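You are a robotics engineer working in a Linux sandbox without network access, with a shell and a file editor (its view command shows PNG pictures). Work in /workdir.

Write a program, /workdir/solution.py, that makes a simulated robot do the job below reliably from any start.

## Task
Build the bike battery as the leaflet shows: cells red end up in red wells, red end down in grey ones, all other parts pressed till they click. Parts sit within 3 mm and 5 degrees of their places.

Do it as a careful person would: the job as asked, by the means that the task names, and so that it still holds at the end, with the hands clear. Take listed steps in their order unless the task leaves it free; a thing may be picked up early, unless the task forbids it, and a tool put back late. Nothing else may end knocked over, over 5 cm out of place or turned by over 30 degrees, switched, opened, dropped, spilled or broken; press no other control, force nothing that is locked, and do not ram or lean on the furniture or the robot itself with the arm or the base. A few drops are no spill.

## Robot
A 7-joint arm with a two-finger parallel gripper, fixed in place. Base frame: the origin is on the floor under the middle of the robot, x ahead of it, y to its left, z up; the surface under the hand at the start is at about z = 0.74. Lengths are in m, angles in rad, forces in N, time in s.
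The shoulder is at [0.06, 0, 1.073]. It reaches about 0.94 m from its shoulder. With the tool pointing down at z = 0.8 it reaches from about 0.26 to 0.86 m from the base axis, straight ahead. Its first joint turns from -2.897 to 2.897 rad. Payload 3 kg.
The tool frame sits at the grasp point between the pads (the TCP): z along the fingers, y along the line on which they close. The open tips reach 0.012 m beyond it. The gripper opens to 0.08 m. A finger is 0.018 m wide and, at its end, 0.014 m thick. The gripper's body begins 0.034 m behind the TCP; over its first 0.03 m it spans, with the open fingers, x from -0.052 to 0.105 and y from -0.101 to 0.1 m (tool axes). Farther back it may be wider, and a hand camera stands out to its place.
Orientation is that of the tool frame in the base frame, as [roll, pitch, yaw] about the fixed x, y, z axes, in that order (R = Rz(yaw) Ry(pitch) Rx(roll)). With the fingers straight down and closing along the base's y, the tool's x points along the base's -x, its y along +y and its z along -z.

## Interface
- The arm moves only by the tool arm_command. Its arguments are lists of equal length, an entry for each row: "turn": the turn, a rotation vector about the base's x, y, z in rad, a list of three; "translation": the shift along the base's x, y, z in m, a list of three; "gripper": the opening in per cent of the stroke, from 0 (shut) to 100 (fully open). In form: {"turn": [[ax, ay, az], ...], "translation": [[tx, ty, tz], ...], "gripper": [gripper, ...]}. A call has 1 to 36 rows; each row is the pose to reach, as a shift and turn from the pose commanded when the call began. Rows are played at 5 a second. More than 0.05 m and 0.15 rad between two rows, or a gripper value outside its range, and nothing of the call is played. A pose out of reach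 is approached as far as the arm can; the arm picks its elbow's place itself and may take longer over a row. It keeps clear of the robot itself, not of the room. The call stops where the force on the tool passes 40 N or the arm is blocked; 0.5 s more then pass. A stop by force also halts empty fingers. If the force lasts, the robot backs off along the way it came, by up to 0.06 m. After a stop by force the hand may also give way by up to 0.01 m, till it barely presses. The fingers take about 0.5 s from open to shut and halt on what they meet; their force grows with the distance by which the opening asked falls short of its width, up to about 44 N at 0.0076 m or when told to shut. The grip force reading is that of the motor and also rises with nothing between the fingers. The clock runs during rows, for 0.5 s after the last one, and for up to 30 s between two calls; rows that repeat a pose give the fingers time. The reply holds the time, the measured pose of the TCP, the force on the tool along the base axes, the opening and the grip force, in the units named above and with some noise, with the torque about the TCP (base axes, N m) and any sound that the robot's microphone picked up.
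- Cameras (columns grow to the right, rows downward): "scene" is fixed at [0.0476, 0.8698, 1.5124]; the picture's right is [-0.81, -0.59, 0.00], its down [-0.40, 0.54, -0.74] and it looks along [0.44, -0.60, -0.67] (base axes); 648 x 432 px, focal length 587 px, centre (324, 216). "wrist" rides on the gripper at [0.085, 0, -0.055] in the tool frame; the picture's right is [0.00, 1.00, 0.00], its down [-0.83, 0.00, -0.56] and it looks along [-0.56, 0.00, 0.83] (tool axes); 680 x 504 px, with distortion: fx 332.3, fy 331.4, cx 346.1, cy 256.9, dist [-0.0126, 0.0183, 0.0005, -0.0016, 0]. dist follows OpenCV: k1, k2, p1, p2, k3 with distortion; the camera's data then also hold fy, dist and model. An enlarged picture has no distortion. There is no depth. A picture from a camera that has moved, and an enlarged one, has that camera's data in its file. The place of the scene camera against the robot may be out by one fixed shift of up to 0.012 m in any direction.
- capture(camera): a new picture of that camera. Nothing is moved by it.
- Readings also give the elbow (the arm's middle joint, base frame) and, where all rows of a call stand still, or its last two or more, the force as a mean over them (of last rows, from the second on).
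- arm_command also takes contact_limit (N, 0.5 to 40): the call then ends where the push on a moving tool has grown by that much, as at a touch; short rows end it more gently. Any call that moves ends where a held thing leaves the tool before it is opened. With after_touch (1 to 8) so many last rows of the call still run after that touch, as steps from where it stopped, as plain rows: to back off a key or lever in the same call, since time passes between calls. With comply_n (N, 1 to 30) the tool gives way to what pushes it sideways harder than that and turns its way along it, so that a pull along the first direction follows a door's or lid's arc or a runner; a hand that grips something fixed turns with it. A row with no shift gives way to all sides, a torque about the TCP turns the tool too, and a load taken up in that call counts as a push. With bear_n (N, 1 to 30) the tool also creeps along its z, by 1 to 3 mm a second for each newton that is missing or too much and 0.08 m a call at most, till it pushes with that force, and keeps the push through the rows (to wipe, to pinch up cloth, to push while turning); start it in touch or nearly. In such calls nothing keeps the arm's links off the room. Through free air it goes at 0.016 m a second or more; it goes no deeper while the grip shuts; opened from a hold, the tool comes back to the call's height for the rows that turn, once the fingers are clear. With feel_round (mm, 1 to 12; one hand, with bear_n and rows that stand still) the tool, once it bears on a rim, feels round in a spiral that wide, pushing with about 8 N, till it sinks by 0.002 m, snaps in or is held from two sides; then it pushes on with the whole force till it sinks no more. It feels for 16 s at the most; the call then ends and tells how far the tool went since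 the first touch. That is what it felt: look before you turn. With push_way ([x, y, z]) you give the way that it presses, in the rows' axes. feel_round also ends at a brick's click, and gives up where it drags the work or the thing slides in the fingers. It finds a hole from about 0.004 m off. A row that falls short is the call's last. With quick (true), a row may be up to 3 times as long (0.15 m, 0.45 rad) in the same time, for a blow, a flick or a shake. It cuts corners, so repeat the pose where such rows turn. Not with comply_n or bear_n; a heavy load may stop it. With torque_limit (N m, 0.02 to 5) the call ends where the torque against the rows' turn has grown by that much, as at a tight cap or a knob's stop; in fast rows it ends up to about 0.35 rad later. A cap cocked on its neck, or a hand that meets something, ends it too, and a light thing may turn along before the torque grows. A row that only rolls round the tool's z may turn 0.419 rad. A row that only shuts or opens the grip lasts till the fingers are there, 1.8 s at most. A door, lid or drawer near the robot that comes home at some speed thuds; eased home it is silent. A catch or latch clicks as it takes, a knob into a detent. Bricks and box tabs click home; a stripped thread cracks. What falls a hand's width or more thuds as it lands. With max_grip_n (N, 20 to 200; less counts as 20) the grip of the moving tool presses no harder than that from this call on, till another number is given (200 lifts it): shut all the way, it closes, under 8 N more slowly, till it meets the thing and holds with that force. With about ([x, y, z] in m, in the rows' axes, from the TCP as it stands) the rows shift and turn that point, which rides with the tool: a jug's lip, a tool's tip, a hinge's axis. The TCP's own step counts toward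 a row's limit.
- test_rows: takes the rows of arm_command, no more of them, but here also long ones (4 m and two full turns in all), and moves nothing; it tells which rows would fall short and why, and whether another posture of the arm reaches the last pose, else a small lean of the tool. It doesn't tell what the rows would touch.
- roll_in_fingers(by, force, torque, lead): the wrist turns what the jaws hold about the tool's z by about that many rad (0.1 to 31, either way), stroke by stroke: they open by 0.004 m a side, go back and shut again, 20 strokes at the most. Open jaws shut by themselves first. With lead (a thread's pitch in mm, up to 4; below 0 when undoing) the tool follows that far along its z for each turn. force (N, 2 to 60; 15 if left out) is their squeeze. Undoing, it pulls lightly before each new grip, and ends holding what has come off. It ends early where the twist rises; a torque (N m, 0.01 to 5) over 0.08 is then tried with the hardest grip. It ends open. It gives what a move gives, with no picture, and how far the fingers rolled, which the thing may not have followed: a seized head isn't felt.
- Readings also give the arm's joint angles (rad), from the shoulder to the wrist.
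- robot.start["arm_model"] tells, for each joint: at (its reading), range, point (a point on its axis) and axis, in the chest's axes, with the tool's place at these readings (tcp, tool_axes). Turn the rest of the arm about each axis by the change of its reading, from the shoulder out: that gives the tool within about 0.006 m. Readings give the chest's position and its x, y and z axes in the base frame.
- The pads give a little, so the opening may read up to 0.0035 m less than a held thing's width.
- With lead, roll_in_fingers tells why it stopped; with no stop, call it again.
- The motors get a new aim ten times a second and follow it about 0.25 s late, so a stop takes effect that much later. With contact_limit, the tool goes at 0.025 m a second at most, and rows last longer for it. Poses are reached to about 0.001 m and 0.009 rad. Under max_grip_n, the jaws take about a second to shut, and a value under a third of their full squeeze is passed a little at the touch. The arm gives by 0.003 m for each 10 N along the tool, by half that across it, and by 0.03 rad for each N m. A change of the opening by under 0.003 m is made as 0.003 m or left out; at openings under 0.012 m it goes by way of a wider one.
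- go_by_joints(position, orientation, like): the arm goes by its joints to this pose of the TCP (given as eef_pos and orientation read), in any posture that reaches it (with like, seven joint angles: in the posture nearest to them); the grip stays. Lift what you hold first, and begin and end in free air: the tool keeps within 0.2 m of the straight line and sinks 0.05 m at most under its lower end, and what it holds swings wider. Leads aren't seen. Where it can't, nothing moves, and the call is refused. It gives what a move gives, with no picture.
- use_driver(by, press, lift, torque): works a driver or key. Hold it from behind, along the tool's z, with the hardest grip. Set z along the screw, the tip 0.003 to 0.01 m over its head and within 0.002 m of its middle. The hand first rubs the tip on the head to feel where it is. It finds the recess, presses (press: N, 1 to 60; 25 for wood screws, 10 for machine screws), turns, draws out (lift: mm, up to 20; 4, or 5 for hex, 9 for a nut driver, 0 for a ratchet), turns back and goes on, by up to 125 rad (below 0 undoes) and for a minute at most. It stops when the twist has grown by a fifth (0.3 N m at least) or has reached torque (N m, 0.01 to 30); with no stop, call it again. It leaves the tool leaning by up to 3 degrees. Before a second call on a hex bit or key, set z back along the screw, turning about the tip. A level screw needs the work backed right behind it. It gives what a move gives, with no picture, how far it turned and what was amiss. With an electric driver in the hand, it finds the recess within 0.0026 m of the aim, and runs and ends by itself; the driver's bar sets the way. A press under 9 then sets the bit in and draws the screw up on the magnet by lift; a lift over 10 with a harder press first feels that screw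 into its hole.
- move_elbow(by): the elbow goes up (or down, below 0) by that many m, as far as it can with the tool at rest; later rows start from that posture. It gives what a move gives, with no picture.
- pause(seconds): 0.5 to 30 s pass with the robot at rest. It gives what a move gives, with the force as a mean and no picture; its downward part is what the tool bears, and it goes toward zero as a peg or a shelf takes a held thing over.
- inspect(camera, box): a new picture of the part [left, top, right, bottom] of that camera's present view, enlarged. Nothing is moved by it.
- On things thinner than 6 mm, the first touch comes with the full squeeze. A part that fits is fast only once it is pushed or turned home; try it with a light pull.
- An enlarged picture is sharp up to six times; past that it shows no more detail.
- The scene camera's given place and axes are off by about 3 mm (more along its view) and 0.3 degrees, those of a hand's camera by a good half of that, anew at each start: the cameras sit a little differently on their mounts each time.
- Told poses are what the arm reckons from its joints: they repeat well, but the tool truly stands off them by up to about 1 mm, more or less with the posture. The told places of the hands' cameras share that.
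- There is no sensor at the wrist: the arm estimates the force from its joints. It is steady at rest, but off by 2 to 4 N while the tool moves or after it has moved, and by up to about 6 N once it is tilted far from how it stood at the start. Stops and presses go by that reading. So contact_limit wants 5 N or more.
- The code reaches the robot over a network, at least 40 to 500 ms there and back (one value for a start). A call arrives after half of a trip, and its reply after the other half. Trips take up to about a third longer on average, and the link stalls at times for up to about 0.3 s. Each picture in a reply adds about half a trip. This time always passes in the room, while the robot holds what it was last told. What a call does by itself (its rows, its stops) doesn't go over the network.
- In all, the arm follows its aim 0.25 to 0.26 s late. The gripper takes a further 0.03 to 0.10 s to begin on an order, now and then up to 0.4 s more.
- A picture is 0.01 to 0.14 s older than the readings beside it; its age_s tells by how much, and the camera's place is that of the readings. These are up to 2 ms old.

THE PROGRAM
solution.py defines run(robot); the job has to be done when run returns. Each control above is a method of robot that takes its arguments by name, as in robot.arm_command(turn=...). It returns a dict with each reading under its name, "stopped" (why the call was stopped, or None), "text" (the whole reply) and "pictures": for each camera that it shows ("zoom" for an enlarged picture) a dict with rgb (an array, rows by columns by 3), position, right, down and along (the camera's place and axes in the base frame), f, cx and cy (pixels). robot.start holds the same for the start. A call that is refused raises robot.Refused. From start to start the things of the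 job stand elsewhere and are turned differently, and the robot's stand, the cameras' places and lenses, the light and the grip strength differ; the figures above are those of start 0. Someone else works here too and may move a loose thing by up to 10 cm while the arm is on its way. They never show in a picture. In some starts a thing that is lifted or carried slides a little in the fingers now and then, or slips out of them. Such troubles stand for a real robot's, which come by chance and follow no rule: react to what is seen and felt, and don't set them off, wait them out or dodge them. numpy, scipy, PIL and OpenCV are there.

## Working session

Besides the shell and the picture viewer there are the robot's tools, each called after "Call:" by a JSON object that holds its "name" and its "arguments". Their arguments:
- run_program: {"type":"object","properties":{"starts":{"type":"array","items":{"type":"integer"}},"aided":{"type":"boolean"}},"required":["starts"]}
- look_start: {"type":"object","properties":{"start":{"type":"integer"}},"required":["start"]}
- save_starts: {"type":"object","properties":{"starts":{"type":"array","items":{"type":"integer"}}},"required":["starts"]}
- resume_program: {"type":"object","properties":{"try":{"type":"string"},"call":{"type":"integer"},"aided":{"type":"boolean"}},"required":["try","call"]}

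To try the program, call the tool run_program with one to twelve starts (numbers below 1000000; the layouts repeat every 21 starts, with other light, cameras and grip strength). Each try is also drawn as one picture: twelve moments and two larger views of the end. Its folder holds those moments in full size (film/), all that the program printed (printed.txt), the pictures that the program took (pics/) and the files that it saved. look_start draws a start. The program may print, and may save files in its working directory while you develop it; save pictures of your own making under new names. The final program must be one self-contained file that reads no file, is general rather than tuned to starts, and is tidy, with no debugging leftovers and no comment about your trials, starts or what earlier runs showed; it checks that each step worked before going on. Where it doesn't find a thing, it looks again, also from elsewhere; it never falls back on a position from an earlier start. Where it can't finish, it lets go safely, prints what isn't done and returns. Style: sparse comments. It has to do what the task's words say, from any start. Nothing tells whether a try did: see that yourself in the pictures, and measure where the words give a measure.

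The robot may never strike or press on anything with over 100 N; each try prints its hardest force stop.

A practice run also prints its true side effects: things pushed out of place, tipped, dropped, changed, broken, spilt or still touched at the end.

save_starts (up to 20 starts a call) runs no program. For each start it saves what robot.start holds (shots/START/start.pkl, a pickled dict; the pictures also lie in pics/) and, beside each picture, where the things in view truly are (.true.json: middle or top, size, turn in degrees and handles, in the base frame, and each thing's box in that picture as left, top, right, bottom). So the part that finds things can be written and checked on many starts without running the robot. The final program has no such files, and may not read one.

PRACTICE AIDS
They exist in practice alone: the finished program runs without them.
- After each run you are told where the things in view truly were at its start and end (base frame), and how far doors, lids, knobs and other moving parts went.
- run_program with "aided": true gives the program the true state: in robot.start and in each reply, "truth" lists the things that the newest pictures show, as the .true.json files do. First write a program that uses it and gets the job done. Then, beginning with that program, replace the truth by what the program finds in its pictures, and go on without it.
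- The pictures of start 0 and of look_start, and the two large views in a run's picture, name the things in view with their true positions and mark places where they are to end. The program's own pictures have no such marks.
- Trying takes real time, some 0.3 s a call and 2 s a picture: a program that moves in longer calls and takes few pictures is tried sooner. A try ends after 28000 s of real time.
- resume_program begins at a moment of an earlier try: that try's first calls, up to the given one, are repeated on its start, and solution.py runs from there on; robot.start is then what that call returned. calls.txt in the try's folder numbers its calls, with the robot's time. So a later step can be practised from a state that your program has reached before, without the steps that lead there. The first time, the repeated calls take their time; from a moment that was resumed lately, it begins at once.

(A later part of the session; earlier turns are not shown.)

```bash
cd /workdir && ls && wc -l src/*.py && cat build.sh && cat dev/ed.py && cat src/01_base.py src/02_vision.py
```

```text
__pycache__
build.sh
dev
pics
runs
shots
solution.py
src
start0
v
   80 src/01_base.py
  310 src/02_vision.py
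  180 src/03_body.py
  117 src/04_things.py
  124 src/05_arm.py
  122 src/06_world.py
  230 src/07_find.py
  266 src/08_plan.py
  458 src/09_job.py
 1887 total
#!/bin/sh
cd /workdir && cat src/0*.py "$@" > solution.py && python -m py_compile solution.py
def sub(path, a, b, n=1):
    path='/workdir/src/'+[f for f in __import__('os').listdir('/workdir/src') if f.startswith(path)][0] if len(path)==2 else path
    s=open(path).read(); assert s.count(a)>=1, (path,a); open(path,'w').write(s.replace(a,b) if n==0 else s.replace(a,b,n))
"""Builds the spare bike battery: cells, bridges, control board, fuse, socket cap and cover."""
import copy
import itertools

import cv2
import numpy as np
from scipy import ndimage
from scipy.spatial import ConvexHull
from scipy.spatial.transform import Rotation

MM = 0.001
DEG = np.pi / 180
X, Y, Z = np.eye(3)


class Trouble(Exception):
    """A step did not work out."""


# ---------------------------------------------------------------- poses

def unit(v):
    return v / np.linalg.norm(v)


def pose(R=None, p=(0, 0, 0)):
    T = np.eye(4)
    if R is not None:
        T[:3, :3] = R
    T[:3, 3] = p
    return T


def shift(*p):
    return pose(None, p[0] if len(p) == 1 else p)


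def turn(vector):
    return pose(cv2.Rodrigues(np.asarray(vector, float))[0])


def turn_of(T):
    return Rotation.from_matrix(T[:3, :3]).as_rotvec()


def inv(T):
    return pose(T[:3, :3].T, -T[:3, :3].T @ T[:3, 3])


def apply(T, points):
    return points @ T[:3, :3].T + T[:3, 3]


def frame(y, z, p=(0, 0, 0)):
    z = unit(np.asarray(z, float))
    y = unit(y - z * (y @ z))
    return pose(np.stack([np.cross(y, z), y, z], 1), p)


def heading(angle):
    return np.array([np.cos(angle), np.sin(angle), 0.0])


def apart(A, B):
    return np.linalg.norm(A[:3, 3] - B[:3, 3]), np.linalg.norm(turn_of(inv(A) @ B))


def nudged(T, x):
    """T shifted by x[:3] and turned about its own origin by x[3:], both in the outer axes."""
    return pose(turn(x[3:])[:3, :3] @ T[:3, :3], T[:3, 3] + x[:3])


def between(A, B, k):
    return nudged(A, k * np.r_[B[:3, 3] - A[:3, 3], turn_of(B @ inv(A))])


def ramp(v, low, high):
    return np.clip((v - low) / (high - low), 0, 1)


# ---------------------------------------------------------------- pictures

PLAIN = ("any", "metal")


def colour_score(rgb, name):
    """How well colours (float, 0..1) match a named colour, from 0 to 1."""
    hsv = cv2.cvtColor(np.ascontiguousarray(rgb, np.float32).reshape(-1, 1, 3), cv2.COLOR_RGB2HSV)
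    h, s, v = np.moveaxis(hsv.reshape(rgb.shape), -1, 0)

    def tint(a, b, c, d, pale, full):
        hue = (h - a) % 360 + a
        return ramp(hue, a, b) * ramp(hue, d, c) * ramp(s, pale, full) * ramp(v * s, 0.035, 0.08)

    if name == "red":
        return tint(-28, -16, 10, 16, 0.28, 0.5)
    if name == "teal":
        return tint(108, 128, 185, 200, 0.14, 0.3)
    if name == "orange":
        return np.maximum(tint(10, 16, 39, 45, 0.6, 0.75) * ramp(v, 0.2, 0.35), tint(10, 16, 32, 38, 0.42, 0.52) * ramp(v, 0.82, 0.9))
    if name == "yellow":
        return np.maximum(tint(42, 48, 66, 74, 0.35, 0.55), tint(34, 39, 66, 74, 0.75, 0.88) * ramp(v, 0.85, 0.7))
    if name == "blue":
        return tint(195, 205, 238, 250, 0.3, 0.45)
    if name == "green":
        return tint(75, 92, 146, 156, 0.25, 0.42)
    if name == "board":
        return np.maximum(tint(75, 92, 146, 156, 0.25, 0.42), ramp(v, 0.3, 0.18))
    if name == "wood":
        return tint(20, 26, 40, 45, 0.33, 0.44) * ramp(s, 0.8, 0.7)
    if name == "table":
        beige = ramp(h, 15, 28) * ramp(h, 75, 62) * ramp(s, 0.04, 0.08) * ramp(v, 0.4, 0.55)
        return np.maximum(beige, ramp(v, 0.88, 0.96)) * ramp(s, 0.42, 0.32)
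    if name == "paper":
        return 1 - ramp(h, 15, 28) * ramp(h, 75, 62) * ramp(s, 0.075, 0.125) * ramp(v, 0.3, 0.45)
    if name == "dark":
        return ramp(v * s, 0.17, 0.11) * ramp(v, 0.72, 0.55) * (1 - ramp(s, 0.2, 0.3) * ramp(v, 0.16, 0.28))
    if name in ("white", "label"):
        return ramp(s, 0.125, 0.075) * ramp(v, 0.5, 0.65)
    return np.ones_like(v)


def balance(rgb):
    """Gains that take the colour cast out of a picture, judged by the beige table."""
    h, s, v = cv2.cvtColor(rgb / np.float32(255), cv2.COLOR_RGB2HSV).reshape(-1, 3).T
    table = (h > 25) & (h < 70) & (s > 0.07) & (s < 0.48) & (v > np.median(v) * 0.9)
    if table.mean() < 0.05:
        return np.ones(3)
    gains = np.array([1.064, 1, 0.862]) / np.median(rgb.reshape(-1, 3)[table], 0)
    return gains / gains.min()


class View:
    """A picture, freed of distortion, with its camera: `given` is that camera's pose as it came, `T` as corrected."""

    def __init__(self, picture, gains=np.ones(3)):
        rgb = picture["rgb"]
        self.size = np.array(rgb.shape[1::-1])
        self.f = np.array([picture["f"], picture.get("fy", picture["f"])])
        self.c = np.array([picture["cx"], picture["cy"]]) - 0.5
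        self.K = np.array([[self.f[0], 0, self.c[0]], [0, self.f[1], self.c[1]], [0, 0, 1]])
        self.border = 0
        if np.any(picture.get("dist", 0)):
            maps = cv2.initUndistortRectifyMap(self.K, np.array(picture["dist"]), None, self.K, rgb.shape[1::-1], cv2.CV_32FC1)
            rgb = cv2.remap(rgb, *maps, cv2.INTER_CUBIC, borderMode=cv2.BORDER_REPLICATE)
            self.border = 12
        self.rgb = np.minimum(rgb * np.float32(gains / 255), 1)
        self.T = self.given = frame(np.array(picture["down"]), picture["along"], picture["position"])
        self.hidden = []
        self.scores = {}

    def project(self, points, T=None):
        T = self.T if T is None else T
        P = (points - T[:3, 3]) @ T[:3, :3]
        return P[..., :2] / np.maximum(P[..., 2:], 1e-3) * self.f + self.c

    def depth(self, points):
        return (points - self.T[:3, 3]) @ self.T[:3, 2]

    def on_level(self, pixels, z):
        rays = np.c_[(np.asarray(pixels) - self.c) / self.f, np.ones(len(pixels))] @ self.T[:3, :3].T
        return self.T[:3, 3] + rays * ((z - self.T[2, 3]) / np.minimum(rays[:, 2], -1e-3))[:, None]

    def inside(self, pixels, border=0):
        return np.all((pixels >= self.border + border) & (pixels <= self.size - 1 - self.border - border), -1)

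    def at(self, pixels):
        u, v = np.clip(pixels.round(), 0, self.size - 1).astype(int).T
        return self.rgb[v, u]

    def strips(self, pixels, normals, offsets):
        along = np.c_[-normals[:, 1], normals[:, 0]]
        grids = [((pixels + side * along)[:, None] + offsets[:, None] * normals[:, None]).astype(np.float32) for side in (-1, 0, 1)]
        return sum(cv2.remap(self.rgb, g[..., 0], g[..., 1], cv2.INTER_LINEAR, borderMode=cv2.BORDER_REPLICATE) for g in grids) / 3

    def mask(self, clouds):
        """The pixels that convex bodies, given by their corners, take up."""
        mask = np.zeros(self.size[::-1], np.uint8)
        for points in clouds:
            depth = self.depth(points) - 0.01
            front, behind = np.flatnonzero(depth > 0), np.flatnonzero(depth <= 0)
            i, j = np.repeat(front, len(behind)), np.tile(behind, len(front))
            cut = points[i] + (points[j] - points[i]) * (depth[i] / (depth[i] - depth[j]))[:, None]
            if len(front):
                cv2.fillConvexPoly(mask, cv2.convexHull(self.project(np.vstack([points[front], cut])).astype(np.int32)), 1)
        return mask

    def silhouette(self, shapes):
        return self.mask(apply(T, solid.points) for solids, T in shapes for solid in solids)

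    def free(self, others=()):
        """The pixels that neither the fingers nor the other things take up."""
        mask = np.pad(np.ones(self.size[::-1] - 2 * self.border, np.uint8), self.border)
        return cv2.erode(mask & (1 - self.silhouette(self.hidden)), np.ones((9, 9), np.uint8)) & (1 - self.silhouette(others))

    def score(self, name):
        if name not in self.scores:
            self.scores[name] = (255 * colour_score(self.rgb, name)).astype(np.uint8)
        return self.scores[name]


class Solid:
    """A convex piece of a thing, in the thing's own axes."""

    def __init__(self, points, colour=None):
        self.points = np.asarray(points, float)
        self.colour = colour
        self.planes = np.unique(ConvexHull(self.points).equations.round(7), axis=0)
        self.middle = self.points.mean(0)
        self.radius = np.linalg.norm(self.points - self.middle, axis=1).max()

    def depth(self, points):
        return -(points @ self.planes[:, :3].T + self.planes[:, 3]).max(-1)

    def cuts(self, eye, points, grow):
        """Where the lines from the eye (0) through the points (1) enter the piece; inf if they miss it."""
        rays = points - eye
        entry = np.full(len(points), np.inf)
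        to = self.middle - eye
        near = to @ to - (rays @ to) ** 2 / (rays * rays).sum(1) < (self.radius + 2 * abs(grow)) ** 2
        if near.any():
            gap = self.planes[:, :3] @ eye + self.planes[:, 3] - grow
            slope = rays[near] @ self.planes[:, :3].T
            t = -gap / np.where(np.abs(slope) < 1e-12, 1e-12, slope)
            first = np.where(slope < 0, t, -np.inf).max(1)
            last = np.where(slope >= 0, t, np.inf).min(1)
            entry[near] = np.where((first < last) & (last > 0), first, np.inf)
        return entry


def block(size, at=(0, 0, 0), colour=None, rounded=0.0):
    corners = np.array(list(itertools.product((-1, 1), repeat=3)))
    ball = np.array([unit(np.array(v, float)) for v in itertools.product((0, 1, 2), repeat=3) if max(v) == 2])
    inner = np.array(size) / 2 - rounded
    points = corners[:, None] * (inner + rounded * ball) if rounded else corners * inner
    return Solid((points.reshape(-1, 3) + at) * MM, colour)


def drum(profile, centres=((0, 0),), colour=None):
    """Rings of (diameter, height) round one or more upright axes."""
    a = np.arange(40) * np.pi / 20
    rings = [np.c_[x + d / 2 * np.cos(a), y + d / 2 * np.sin(a), z + 0 * a] for d, z in profile for x, y in centres]
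    return Solid(np.vstack(rings) * MM, colour)


def outline(view, solids, T, others, spacing):
    """Visible points on the outlines of the coloured pieces: places in the thing's axes, image normals, pieces."""
    eye = apply(inv(T), view.T[:3, 3])
    found = []
    for k, solid in enumerate(solids):
        world = apply(T, solid.points)
        if solid.colour is None or view.depth(world).min() < 0.02:
            continue
        pixels = view.project(world)
        ring = cv2.convexHull(pixels.astype(np.float32), returnPoints=False)[:, 0]
        a, b = ring, np.roll(ring, -1)
        side = pixels[b] - pixels[a]
        length = np.linalg.norm(side, axis=1) + 1e-9
        ends = np.cumsum(length)
        at = np.arange(spacing / 2, ends[-1], max(spacing, ends[-1] / 400))
        i = np.searchsorted(ends, at)
        t = (1 - (ends[i] - at) / length[i])[:, None]
        points = solid.points[a[i]] * (1 - t) + solid.points[b[i]] * t
        normals = np.c_[side[i, 1], -side[i, 0]] / length[i, None]
        normals *= np.sign((normals * (pixels[a[i]] - pixels.mean(0))).sum(1))[:, None]
        keep = view.inside(view.project(apply(T, points)), 4)
        for j, other in enumerate(solids):
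            if j != k and keep.any():
                same = other.colour == solid.colour != "rim"
                keep &= other.cuts(eye, points, 0.3 * MM if same else -0.3 * MM) > (1e6 if same else 0.999)
        found.append((points[keep], normals[keep], np.full(keep.sum(), k)))
    if not found:
        return np.zeros((0, 3)), np.zeros((0, 2)), np.zeros(0, int)
    points, normals, piece = (np.concatenate(f) for f in zip(*found))
    keep = ~covered(view, apply(T, points), others)
    return points[keep], normals[keep], piece[keep]


def covered(view, points, others=()):
    """Which points lie behind the fingers or behind other things, given as (pieces, pose)."""
    hidden = np.zeros(len(points), bool)
    for solids, T in itertools.chain(view.hidden, others):
        back = inv(T)
        eye, local = apply(back, view.T[:3, 3]), apply(back, points)
        for solid in solids:
            hidden |= solid.cuts(eye, local, 0.6 * MM) < 0.995
    return hidden


def find_edges(view, pixels, normals, colours, reach):
    """Looks along the normals for the step out of each piece's colour. Gives offsets in pixels and weights."""
    step = max(0.5, reach / 24)
    n = int(np.ceil(reach / step))
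    pad = int(np.ceil(2.5 / step)) + 1
    t = np.arange(-n - pad, n + pad + 1) * step
    strips = view.strips(pixels, normals, t)
    match = np.zeros(strips.shape[:2])
    for name in set(colours):
        match[colours == name] = colour_score(strips[colours == name], name)
    slope = ndimage.gaussian_filter1d(strips, max(1, 0.8 / step), axis=1, order=1, mode="nearest") / step
    strength = np.linalg.norm(slope, axis=2)
    inner, outer = match[:, :-2 * pad], match[:, 2 * pad:]
    middle = strength[:, pad:-pad]
    peak = (middle >= strength[:, pad - 1:-pad - 1]) & (middle >= strength[:, pad + 1:len(t) - pad + 1])
    change = np.where(np.isin(colours, PLAIN + ("label",))[:, None], 1, np.maximum(inner - outer, 0))
    paler = ramp(strips[:, 2 * pad:].mean(2) - strips[:, :-2 * pad].mean(2), 0.02, 0.08)
    change = np.maximum(change, 0.6 * paler * (colours == "dark")[:, None])
    merit = peak * change * middle / (middle + 0.03 / max(1, step))
    return summit(strength, merit, t, pad, reach, 0.1, 0.45)


def find_ridges(view, pixels, normals, reach, width):
    """Looks along the normals for a thin bright line. Gives offsets in pixels and weights."""
    step = max(0.5, width / 4)
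    n, pad = int(np.ceil(reach / step)), int(np.ceil(1.2 * width / step)) + 1
    t = np.arange(-n - pad, n + pad + 1) * step
    light = ndimage.gaussian_filter1d(view.strips(pixels, normals, t).mean(2), 0.3 * width / step, axis=1, mode="nearest")
    middle = light[:, pad:-pad]
    merit = (middle - np.maximum(light[:, :-2 * pad], light[:, 2 * pad:])) / (middle + 0.1)
    peak = (middle >= light[:, pad - 1:-pad - 1]) & (middle >= light[:, pad + 1:len(t) - pad + 1])
    return summit(light, np.maximum(merit, 0) * peak, t, pad, reach, 0.04, 0.2)


def summit(strength, merit, t, pad, reach, low, high):
    best = (merit * np.exp(-0.7 * (t[pad:-pad] / reach) ** 2)).argmax(1)
    rows = np.arange(len(best))
    a, b, c = (strength[rows, best + pad + k] for k in (-1, 0, 1))
    offset = t[best + pad] + (t[1] - t[0]) * np.clip(0.5 * (a - c) / np.minimum(a - 2 * b + c, -1e-9), -1, 1)
    return offset, ramp(merit[rows, best], low, high)


def measure(view, solids, T, others, reach):
    """Edge points of a thing in one view: places, normals, measured positions along them, weights, m per pixel."""
    scale = max(view.depth(T[:3, 3]), 0.03) / view.f[0]
    points, normals, piece = outline(view, solids, T, others, max(2.5, 0.5 * MM / scale))
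    if not len(points):
        return None
    pixels = view.project(apply(T, points))
    colours = np.array([s.colour or "" for s in solids])[piece]
    offset, weight = find_edges(view, pixels, normals, colours, max(reach / scale, 2))
    rims = colours == "rim"
    if rims.any():
        offset[rims], weight[rims] = find_ridges(view, pixels[rims], normals[rims], max(reach / scale, 2), max(1.1 * MM / scale, 1.5))
    return points, normals, (pixels * normals).sum(1) + offset, weight, scale


def solve(misses, weights, slack, start, width):
    """Robust least squares over x; slack is the spread expected of each entry of start + x."""
    x = np.zeros(len(slack))
    r0 = misses(x)
    free = np.flatnonzero(slack)
    J = np.stack([(misses(np.eye(len(x))[k] * 1e-5) - r0) / 1e-5 for k in free], 1)
    prior = (width / slack[free]) ** 2
    for k in (3, 2, 1.4, 1, 1, 1):
        w = weights / (1 + ((r0 + J @ x[free]) / (k * width)) ** 2) ** 2
        x[free] = -np.linalg.solve((J.T * w) @ J + np.diag(prior), (J.T * w) @ r0 + prior * start[free])
    return x, r0 + J @ x[free]


def fit(views, solids, T, slack, reaches, others=(), hand=None):
    """Moves T till the thing's outline lies on the edges seen. Also gives the share of it that does.

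    A thing in the hand moves in the hand's axes, and its edges that run across the picture count most.
    """
    total = np.zeros(6)
    share = 0.0
    axes = shift(T[:3, 3]) if hand is None else hand
    local = inv(axes) @ T

    def moved(x):
        return axes @ shift(total[:3] + x[:3]) @ turn(total[3:] + x[3:]) @ local

    for reach in reaches:
        seen = [(v, m) for v in views for m in [measure(v, solids, T, others, reach)] if m]
        if not seen or sum(m[3].sum() for _, m in seen) < 6:
            return T, 0.0

        def misses(x):
            return np.concatenate([((v.project(apply(moved(x), m[0])) * m[1]).sum(1) - m[2]) * m[4] for v, m in seen])

        weights = np.concatenate([m[3] for _, m in seen])
        pixel = np.concatenate([np.full(len(m[3]), m[4]) for _, m in seen])
        x, left = solve(misses, weights * min(1, 25 * len(seen) / weights.sum()), np.asarray(slack, float), total,
                        max(reach / 4, 0.6 * pixel.mean()))
        T, total = moved(x), total + x
        counts = None if hand is None else np.concatenate([0.1 + m[1][:, 1] ** 2 for _, m in seen])
        share = np.average((weights > 0.2) & (np.abs(left) < 0.4 * MM + 1.2 * pixel), weights=counts)
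    return T, share
```

```bash
cd /workdir && cat src/03_body.py src/04_things.py
```

```text
# ---------------------------------------------------------------- the robot's body

class Boxes:
    """Turned boxes, each with the margin that it wants round it."""

    def __init__(self, middle, axes, half, margin):
        self.middle, self.axes, self.half, self.margin = middle, axes, half, margin

    @staticmethod
    def spanning(*spans, margin=0.0):
        """From (x0, x1, y0, y1, z0, z1) in mm."""
        s = np.array(spans, float).reshape(-1, 3, 2) * MM
        return Boxes(s.mean(2), np.tile(np.eye(3), (len(s), 1, 1)), np.abs(s[..., 1] - s[..., 0]) / 2,
                     np.full(len(s), margin * MM))

    @staticmethod
    def join(many):
        many = list(many) or [Boxes.spanning()]
        return Boxes(*(np.concatenate([getattr(b, k) for b in many]) for k in ("middle", "axes", "half", "margin")))

    def some(self, which):
        return Boxes(self.middle[which], self.axes[which], self.half[which], self.margin[which])

    def at(self, poses):
        T = np.reshape(poses, (-1, 4, 4))
        middle = np.einsum("nij,kj->nki", T[:, :3, :3], self.middle) + T[:, None, :3, 3]
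        return Boxes(middle.reshape(-1, 3), (T[:, None, :3, :3] @ self.axes).reshape(-1, 3, 3),
                     np.tile(self.half, (len(T), 1)), np.tile(self.margin, len(T)))

    def corners(self):
        signs = np.array(list(itertools.product((-1, 1), repeat=3)))
        return self.middle[:, None] + (signs * self.half[:, None]) @ self.axes.swapaxes(1, 2)

    def lowest(self):
        return self.middle[:, 2] - (np.abs(self.axes[:, 2]) * self.half).sum(1)

    def highest(self):
        return self.middle[:, 2] + (np.abs(self.axes[:, 2]) * self.half).sum(1)

    def distance(self, points):
        local = np.einsum("nkj,kji->nki", points[:, None] - self.middle, self.axes)
        return np.linalg.norm(np.maximum(np.abs(local) - self.half, 0), axis=2)

    def gaps(self, other, enough=0.04):
        """For each box, a lower bound of its distance from the other boxes, less the margins."""
        result = np.full(len(self.middle), enough)
        margins = self.margin[:, None] + other.margin
        bound = other.distance(self.middle) - np.linalg.norm(self.half, axis=1)[:, None] - margins
        i, j = np.nonzero(bound < enough)
        if len(i):
            a, b = self.axes[i].swapaxes(1, 2), other.axes[j].swapaxes(1, 2)
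            ways = np.concatenate([a, b, np.cross(a[:, :, None], b[:, None]).reshape(-1, 9, 3)], 1)
            length = np.linalg.norm(ways, axis=2)
            gap = (np.abs(ways @ (self.middle[i] - other.middle[j])[..., None])
                   - np.abs(ways @ self.axes[i]) @ self.half[i, :, None]
                   - np.abs(ways @ other.axes[j]) @ other.half[j, :, None])[..., 0]
            gap = np.where(length > 1e-3, gap / np.maximum(length, 1e-3), -1).max(1)
            np.minimum.at(result, i, gap - margins[i, j])
        return result


STROKE = 0.08
MOUNT = frame(np.array([-0.827, 0, -0.562]), [-0.562, 0, 0.827], [0.085, 0, -0.055])
PALM = Boxes.join([
    Boxes.spanning((-22, 22, -102, 102, -65, -35), (-32, 32, -102, 102, -105, -65), (-53, -20, -15, 15, -85, -46),
                   (30, 80, -6, 6, -102, -70), margin=3),
    Boxes.spanning((-14, 14, -15, 15, -28, 1), margin=3).at(MOUNT @ shift(0, 0, 0.002)),
    Boxes.spanning((-47, 47, -47, 47, -160, -100), (-36, 36, -105, 105, -160, -105), margin=5)])
WRIST = Boxes.spanning((-140, 20, -50, 50, -85, 55), (-50, 52, -50, 50, -30, 30), margin=8)
FOREARM = Boxes.spanning((-55, 55, -60, 130, -200, 25), (-28, 28, -60, 130, 25, 55), (-60, 60, -60, 60, -420, -200), margin=10)


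def finger_boxes(low, high=None):
    """The room that the fingers take at an opening, or between two openings."""
    a, b = low / 2 / MM, (low if high is None else high) / 2 / MM
    steps = ((7.5, 0, 15, -8, 12), (9.5, 0, 15, -8, 9.5), (10.5, 3, 21, -16, -8), (12, 8, 27, -36, -16))
    return Boxes.spanning(*[(-x, x, s * (a + y0), s * (b + y1), z0, z1) for s in (-1, 1) for x, y0, y1, z0, z1 in steps],
                          margin=0.5)


def finger_solids(opening):
    w = opening / 2 / MM
    tip = [(x, y, z) for x in (-10, 10) for y in (-1.5, 16) for z in (-9, 11.5)]
    shank = [(x, y, z) for x in (-12, 12) for y, z in ((6, -8), (16, -8), (28, -24), (28, -40), (10, -40), (10, -24))]
    return [Solid((np.array(p) + (0, w, 0)) * (1, s, 1) * MM) for s in (-1, 1) for p in (tip, shank)]


def spins(axis, angles):
    i, j = (axis + 1) % 3, (axis + 2) % 3
    R = np.zeros(np.shape(angles) + (3, 3))
    R[..., axis, axis] = 1
    R[..., i, i] = R[..., j, j] = np.cos(angles)
    R[..., j, i] = np.sin(angles)
    R[..., i, j] = -R[..., j, i]
    return R


class Kinematics:
    """Forward and inverse kinematics of the arm, with its lengths taken from the robot's own model."""

    def __init__(self, start):
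        model = start["arm_model"]
        self.low, self.high = np.array(model["range"]).T
        T, points = np.eye(4), []
        for at, point, axis in zip(model["at"], np.array(model["point"]), np.array(model["axis"])):
            points.append(apply(T, point))
            T = T @ shift(point) @ turn(-at * unit(axis)) @ shift(-point)
        flat = np.array([1, 0, 1])
        self.shoulder = points[0] + np.round(start["chest position"], 3)
        self.upper = (points[3] - points[1]) * flat
        self.fore = (points[5] - points[3]) * flat
        self.hand = (apply(T, np.array(model["tcp"])) - points[5]) * flat

    def frames(self, q):
        """Poses of the forearm, the wrist and the tool."""
        q = np.reshape(q, (-1, 7))
        R3 = spins(2, q[:, 0]) @ spins(1, q[:, 1]) @ spins(2, q[:, 2])
        R4 = R3 @ spins(1, q[:, 3])
        R5 = R4 @ spins(2, q[:, 4])
        R6 = R5 @ spins(1, q[:, 5])
        wrist = self.shoulder + R3 @ self.upper + R4 @ self.fore
        out = np.tile(np.eye(4), (3, len(q), 1, 1))
        out[:, :, :3, :3] = R5, R6, R6 @ spins(2, q[:, 6])
        out[:, :, :3, 3] = wrist, wrist, wrist + R6 @ self.hand
        return out

    def postures(self, T, q7):
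        """The postures for these angles of the last joint, each with the number of its angle."""
        R6 = T[..., :3, :3] @ spins(2, -q7)
        back = self.shoulder - T[..., :3, 3] + R6 @ self.hand
        a, b = np.linalg.norm(self.upper), np.linalg.norm(self.fore)
        bend = ((back * back).sum(1) - a * a - b * b) / (2 * a * b)
        straight = np.arctan2(*self.upper[[0, 2]]) - np.arctan2(*self.fore[[0, 2]])
        q4 = straight + np.arccos(np.clip(bend, -1, 1))
        v4 = -(spins(1, -q4) @ self.upper + self.fore)
        v6 = np.einsum("nji,nj->ni", R6, back)
        ratio = v4[:, 2] / np.hypot(v6[:, 0], v6[:, 2])
        ok = (np.abs(bend) < 0.992) & (np.abs(ratio) < 1)
        R6, q4, q7, v4, v6, ratio = (np.concatenate([v[ok]] * 2) for v in (R6, q4, q7, v4, v6, ratio))
        q6 = np.repeat([1, -1], ok.sum()) * np.arccos(ratio) - np.arctan2(v6[:, 0], v6[:, 2])
        v5 = np.einsum("nij,nj->ni", spins(1, q6), v6)
        q5 = np.arctan2(v4[:, 1], v4[:, 0]) - np.arctan2(v5[:, 1], v5[:, 0])
        R3 = R6 @ spins(1, -q6) @ spins(2, -q5) @ spins(1, -q4)
        q = np.concatenate([np.stack([np.arctan2(s * R3[:, 1, 2], s * R3[:, 0, 2]), s * np.arccos(R3[:, 2, 2].clip(-1, 1)),
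                                      np.arctan2(s * R3[:, 2, 1], -s * R3[:, 2, 0]), q4, q5, q6, q7], 1) for s in (1, -1)])
        centre = (self.low + self.high) / 2
        q = (q - centre + np.pi) % (2 * np.pi) + centre - np.pi
        fits = np.all((q > self.low + 0.07) & (q < self.high - 0.07), 1) & (np.abs(q[:, 2]) < 1.5)
        return q[fits], np.tile(np.flatnonzero(ok), 4)[fits]

    def strain(self, q):
        """How awkward postures are: elbow swung aside, joints near their stops, arm stretched."""
        room = np.minimum(q - self.low, self.high - q)
        return (0.5 * q[..., 2] ** 2 + 0.05 * q[..., 4] ** 2 + (ramp(room, 0.4, 0.0) ** 2).sum(-1)
                + 1.5 * ramp(q[..., 3], 1.2, 0.5) ** 2)

    def solve(self, T, near=None):
        """The easiest posture for a pose, or the one nearest to a given posture. None if there is none."""
        def cost(q):
            return self.strain(q) if near is None else ((q - near) ** 2).sum(1) + 0.1 * self.strain(q)

        q = self.postures(T, np.arange(self.low[6], self.high[6], 0.04))[0]
        if not len(q):
            return None
        q = np.vstack([q, self.postures(T, q[cost(q).argmin(), 6] + np.linspace(-0.04, 0.04, 21))[0]])
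        return q[cost(q).argmin()]

    def solve_all(self, poses):
        """Roughly the easiest posture for each pose; nan where there is none."""
        angles = np.arange(self.low[6], self.high[6], 0.08)
        best = np.full((len(poses), 7), np.nan)
        for first in range(0, len(poses), 500):
            some = poses[first:first + 500]
            q, number = self.postures(np.repeat(some, len(angles), 0), np.tile(angles, len(some)))
            order = np.argsort(self.strain(q))
            found, place = np.unique(number[order] // len(angles), return_index=True)
            best[first + found] = q[order[place]]
        return best


# ---------------------------------------------------------------- the things (sizes in mm)

class Kind:
    """A sort of thing: its shape, and the ways in which it can lie as (turn in degrees, height of what it lies on)."""

    def __init__(self, name, solids, boxes, rests=(((0, 0, 0), 0),), round_=False, stable=1):
        self.name, self.solids, self.boxes, self.round = name, solids, boxes, round_
        self.points = np.vstack([s.points for s in solids])
        self.middle = (self.points.min(0) + self.points.max(0)) / 2
        self.radius = np.linalg.norm(self.points - self.middle, axis=1).max()
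        self.grain = max(3 * MM, self.radius / 18)
        self.rests = [self.resting(turn(np.array(vector) * DEG), height * MM) for vector, height in rests]
        self.stable = self.rests[:stable]
        self.marks = {}
        chance = np.random.default_rng(0)
        for solid in solids:
            if solid.colour not in (None, "any"):
                points = solid.middle + 0.85 * (chance.uniform(solid.points.min(0), solid.points.max(0), (200, 3)) - solid.middle)
                points = points[solid.depth(points) > 0][:30]
                self.marks[solid.colour] = np.vstack([self.marks.get(solid.colour, points[:0]), points])

    def resting(self, R, height=0.0):
        """The pose, turned by R, in which it lies at that height with its middle over the origin."""
        return shift(*-apply(R, self.middle)[:2], height - apply(R, self.points)[:, 2].min()) @ R


def cover_shell():
    points = block((71.9, 166.7, 100), (0, 0, 39.9), rounded=5.5).points
    points[:, 2] = np.maximum(points[:, 2], 0)
    return Solid(points, "dark")


# The case's axes: x across, y towards the charging socket, z up from the table.
BENCH = (-0.207, -0.687, 0), (0.52, 0.66, 0.1)
WELLS = [((2 * row - 1) * 19, (column - 2) * 26, (row + column) % 2 == 0) for column in range(5) for row in (1, 0)]
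CASE = Kind("case",
            [drum([(24.06, 21), (24.06, 38)], [(x, y)], "red" if red else None) for x, y, red in WELLS]
            + [block((57, 17.5, 16), (0, -79, 20))],
            Boxes.spanning((-62, 62, -150, 126, 0, 4), (-50, 50, -138, 114, 0, 11), (-33, 33, -92, 68, 0, 19),
                           (-31, 31, -64, 64, 0, 38), (-29, 29, -88, -70, 0, 28), (-17, 17, -121, -109, 0, 28),
                           (-7, 7, 84, 98, 0, 24)))
RIMS = [Solid(s.points) for s in CASE.solids] + [drum([(22.85, 37.95), (22.85, 38)], [(x, y)], "rim") for x, y, _ in WELLS]
LANDMARKS = RIMS[:10] + RIMS[11:] + [block((57.1, 17.1, 16.2), (0, -78.95, 20.1), "white"), block((124, 277.3, 3.6), (0, -11.45, 1.8), "any"),
                                    block((100, 252, 11), (0, -12, 5.5)), block((34, 12, 16), (0, -115, 20))]
CELL = Kind("cell",
            [drum([(15.8, -32.4), (18.1, -31.3), (18.1, 18.2)], colour="teal"),
             drum([(18.3, 18.2), (18.3, 30.7), (15.8, 31.9)], colour="red"),
             drum([(14.3, -32.5), (14.3, -32.2)], colour="any"), drum([(7.9, 31.7), (7.9, 32.5)], colour="any")],
            Boxes.spanning((-9, 9, -5.5, 5.5, -32.5, 32.5), (-5.5, 5.5, -9, 9, -32.5, 32.5)),
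            [((0, a, 0), h) for a, h in ((0, 0), (90, 0), (180, 0), (0, 4), (180, 4), (52, 0), (70, 0), (110, 0), (128, 0),
                                         (90, 12), (90, 24))], True, 3)
BRIDGE = Kind("bridge",
              [drum([(24.4, 0), (24.4, 6.2)], [(0, y)], "orange") for y in (-19, 19)]
              + [drum([(24.4, 6.2), (24.4, 9.9), (23.6, 10.3)], [(0, -19), (0, 19)], "orange"),
                 block((17.6, 11.9, 14), (0, 0, 16.05), "orange", 1.2)],
              Boxes.spanning((-12, 12, -26, 26, 0, 10), (-8, 8, -31, 31, 0, 10), (-9, 9, -6, 6, 10, 23.1)),
              [((0, 0, 0), 0), ((0, 90, 0), 0), ((180, 0, 0), 0), ((152, 0, 0), 0), ((0, 110, 0), 0), ((0, 0, 0), 12)], stable=2)
BOARD = Kind("control board",
             [block((1.5, 50, 42), (0, 0, 34.9), "board"), block((10, 50, 14), (0, 0, 7), "board")]
             + [block((4.25, 47.9, 18.9), (x, 0, 45.4), "any", 0.4) for x in (-2.87, 2.87)],
             Boxes.spanning((-5, 5, -25, 25, 0, 56)), [((0, 0, 0), 0), ((0, 90, 0), 0)], stable=2)
FUSE = Kind("fuse",
            [block((9, 29.2, 21), (0, 0, 10.5), "yellow", 1.2)] + [block((1, 8, 12.5), (0, y, -6.25), "metal") for y in (-8, 8)],
            Boxes.spanning((-4.5, 4.5, -14.6, 14.6, 0, 21), (-0.5, 0.5, -12, 12, -12.5, 0)),
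            [((0, 90, 0), 0), ((90, 0, 0), 0), ((0, 180, 0), 0), ((0, 0, 0), 8), ((0, 90, 0), 12)])
CAP = Kind("socket cap", [drum([(19.9, 0), (19.9, 16.3), (17.5, 17.6)], colour="blue")],
           Boxes.spanning((-10, 10, -6, 6, 0, 17.6), (-6, 6, -10, 10, 0, 17.6)),
           [((0, 0, 0), 0), ((0, 90, 0), 0), ((0, 0, 0), 12)], True, 2)
COVER = Kind("cover",
             [cover_shell(), block((11.5, 70, 20), (0, 0, 96), "dark", 2), block((0.4, 109.9, 34), (-36.1, 0, 47.4), "label")],
             Boxes.spanning((-36, 36, -83.5, 83.5, 0, 90), (-6, 6, -35, 35, 90, 106)),
             [((0, 0, 0), 0), ((0, 90, 0), 0), ((0, -90, 0), 0)], stable=2)
TRAY = Kind("tray", [block((84, 232, 24), (0, 0, 12), "white")], Boxes.spanning((-42, 42, -116, 116, 0, 24), margin=0.5))
STAND = Kind("board stand", [block((107, 70, 8), (0, 0, 4), "wood")],
             Boxes.spanning((-53.5, 53.5, -35, 35, 0, 8), (19.5, 43.5, -32, 32, 8, 22), (-43.5, -19.5, -32, 32, 8, 22)))
LEAFLET = Kind("leaflet", [block((2, 420, 306), (1, 0, 153), "paper")], Boxes.spanning((0, 150, -210, 210, -60, 306), margin=6),
               [((0, 27.3, 0), 1)])
FURNITURE = (LEAFLET, TRAY, STAND)
SOCKETS = {(CELL, TRAY): 4, (BOARD, STAND): 8, (FUSE, STAND): 8}


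class Place:
    """Where a part belongs, with the heights over that where it hovers, enters its seat and is surely inside."""

    def __init__(self, name, kind, T, lift, entry, play):
        self.name, self.kind, self.T = name, kind, T
        self.lift, self.entry, self.play = lift * MM, entry * MM, play * MM
        self.thing = None


def places(case):
    """The leaflet's steps, each with its places."""
    def at(x, y, z, R=turn(Z * np.pi / 2)):
        return case @ shift(np.array([x, y, z]) * MM) @ R

    return [[Place("a cell, red end up", CELL, at(x, y, 46), 70, 26, 12) for x, y, red in WELLS if red],
            [Place("a cell, red end down", CELL, at(x, y, 46, turn(X * np.pi)), 70, 26, 12) for x, y, red in WELLS if not red],
            [Place("a bridge", BRIDGE, at(0, y, 73.2), 25, 6, 3.3) for x, y, _ in WELLS if x > 0],
            [Place("the control board", BOARD, at(0, -79, 14), 30, 14, 7)],
            [Place("the fuse", FUSE, at(0, -115, 28), 25, 12.5, 7.5)],
            [Place("the socket cap", CAP, at(0, 91, 13), 25, 11, 4.5)],
            [Place("the cover", COVER, at(0, -12, 13.6, np.eye(4)), 92, 80, 5.5)]]


class Thing:
    def __init__(self, kind, T):
        self.kind, self.T = kind, T
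        self.placed = False
        self.level = False

    def boxes(self):
        return self.kind.boxes.at(self.T)

    def middle(self):
        return apply(self.T, self.kind.middle)
```

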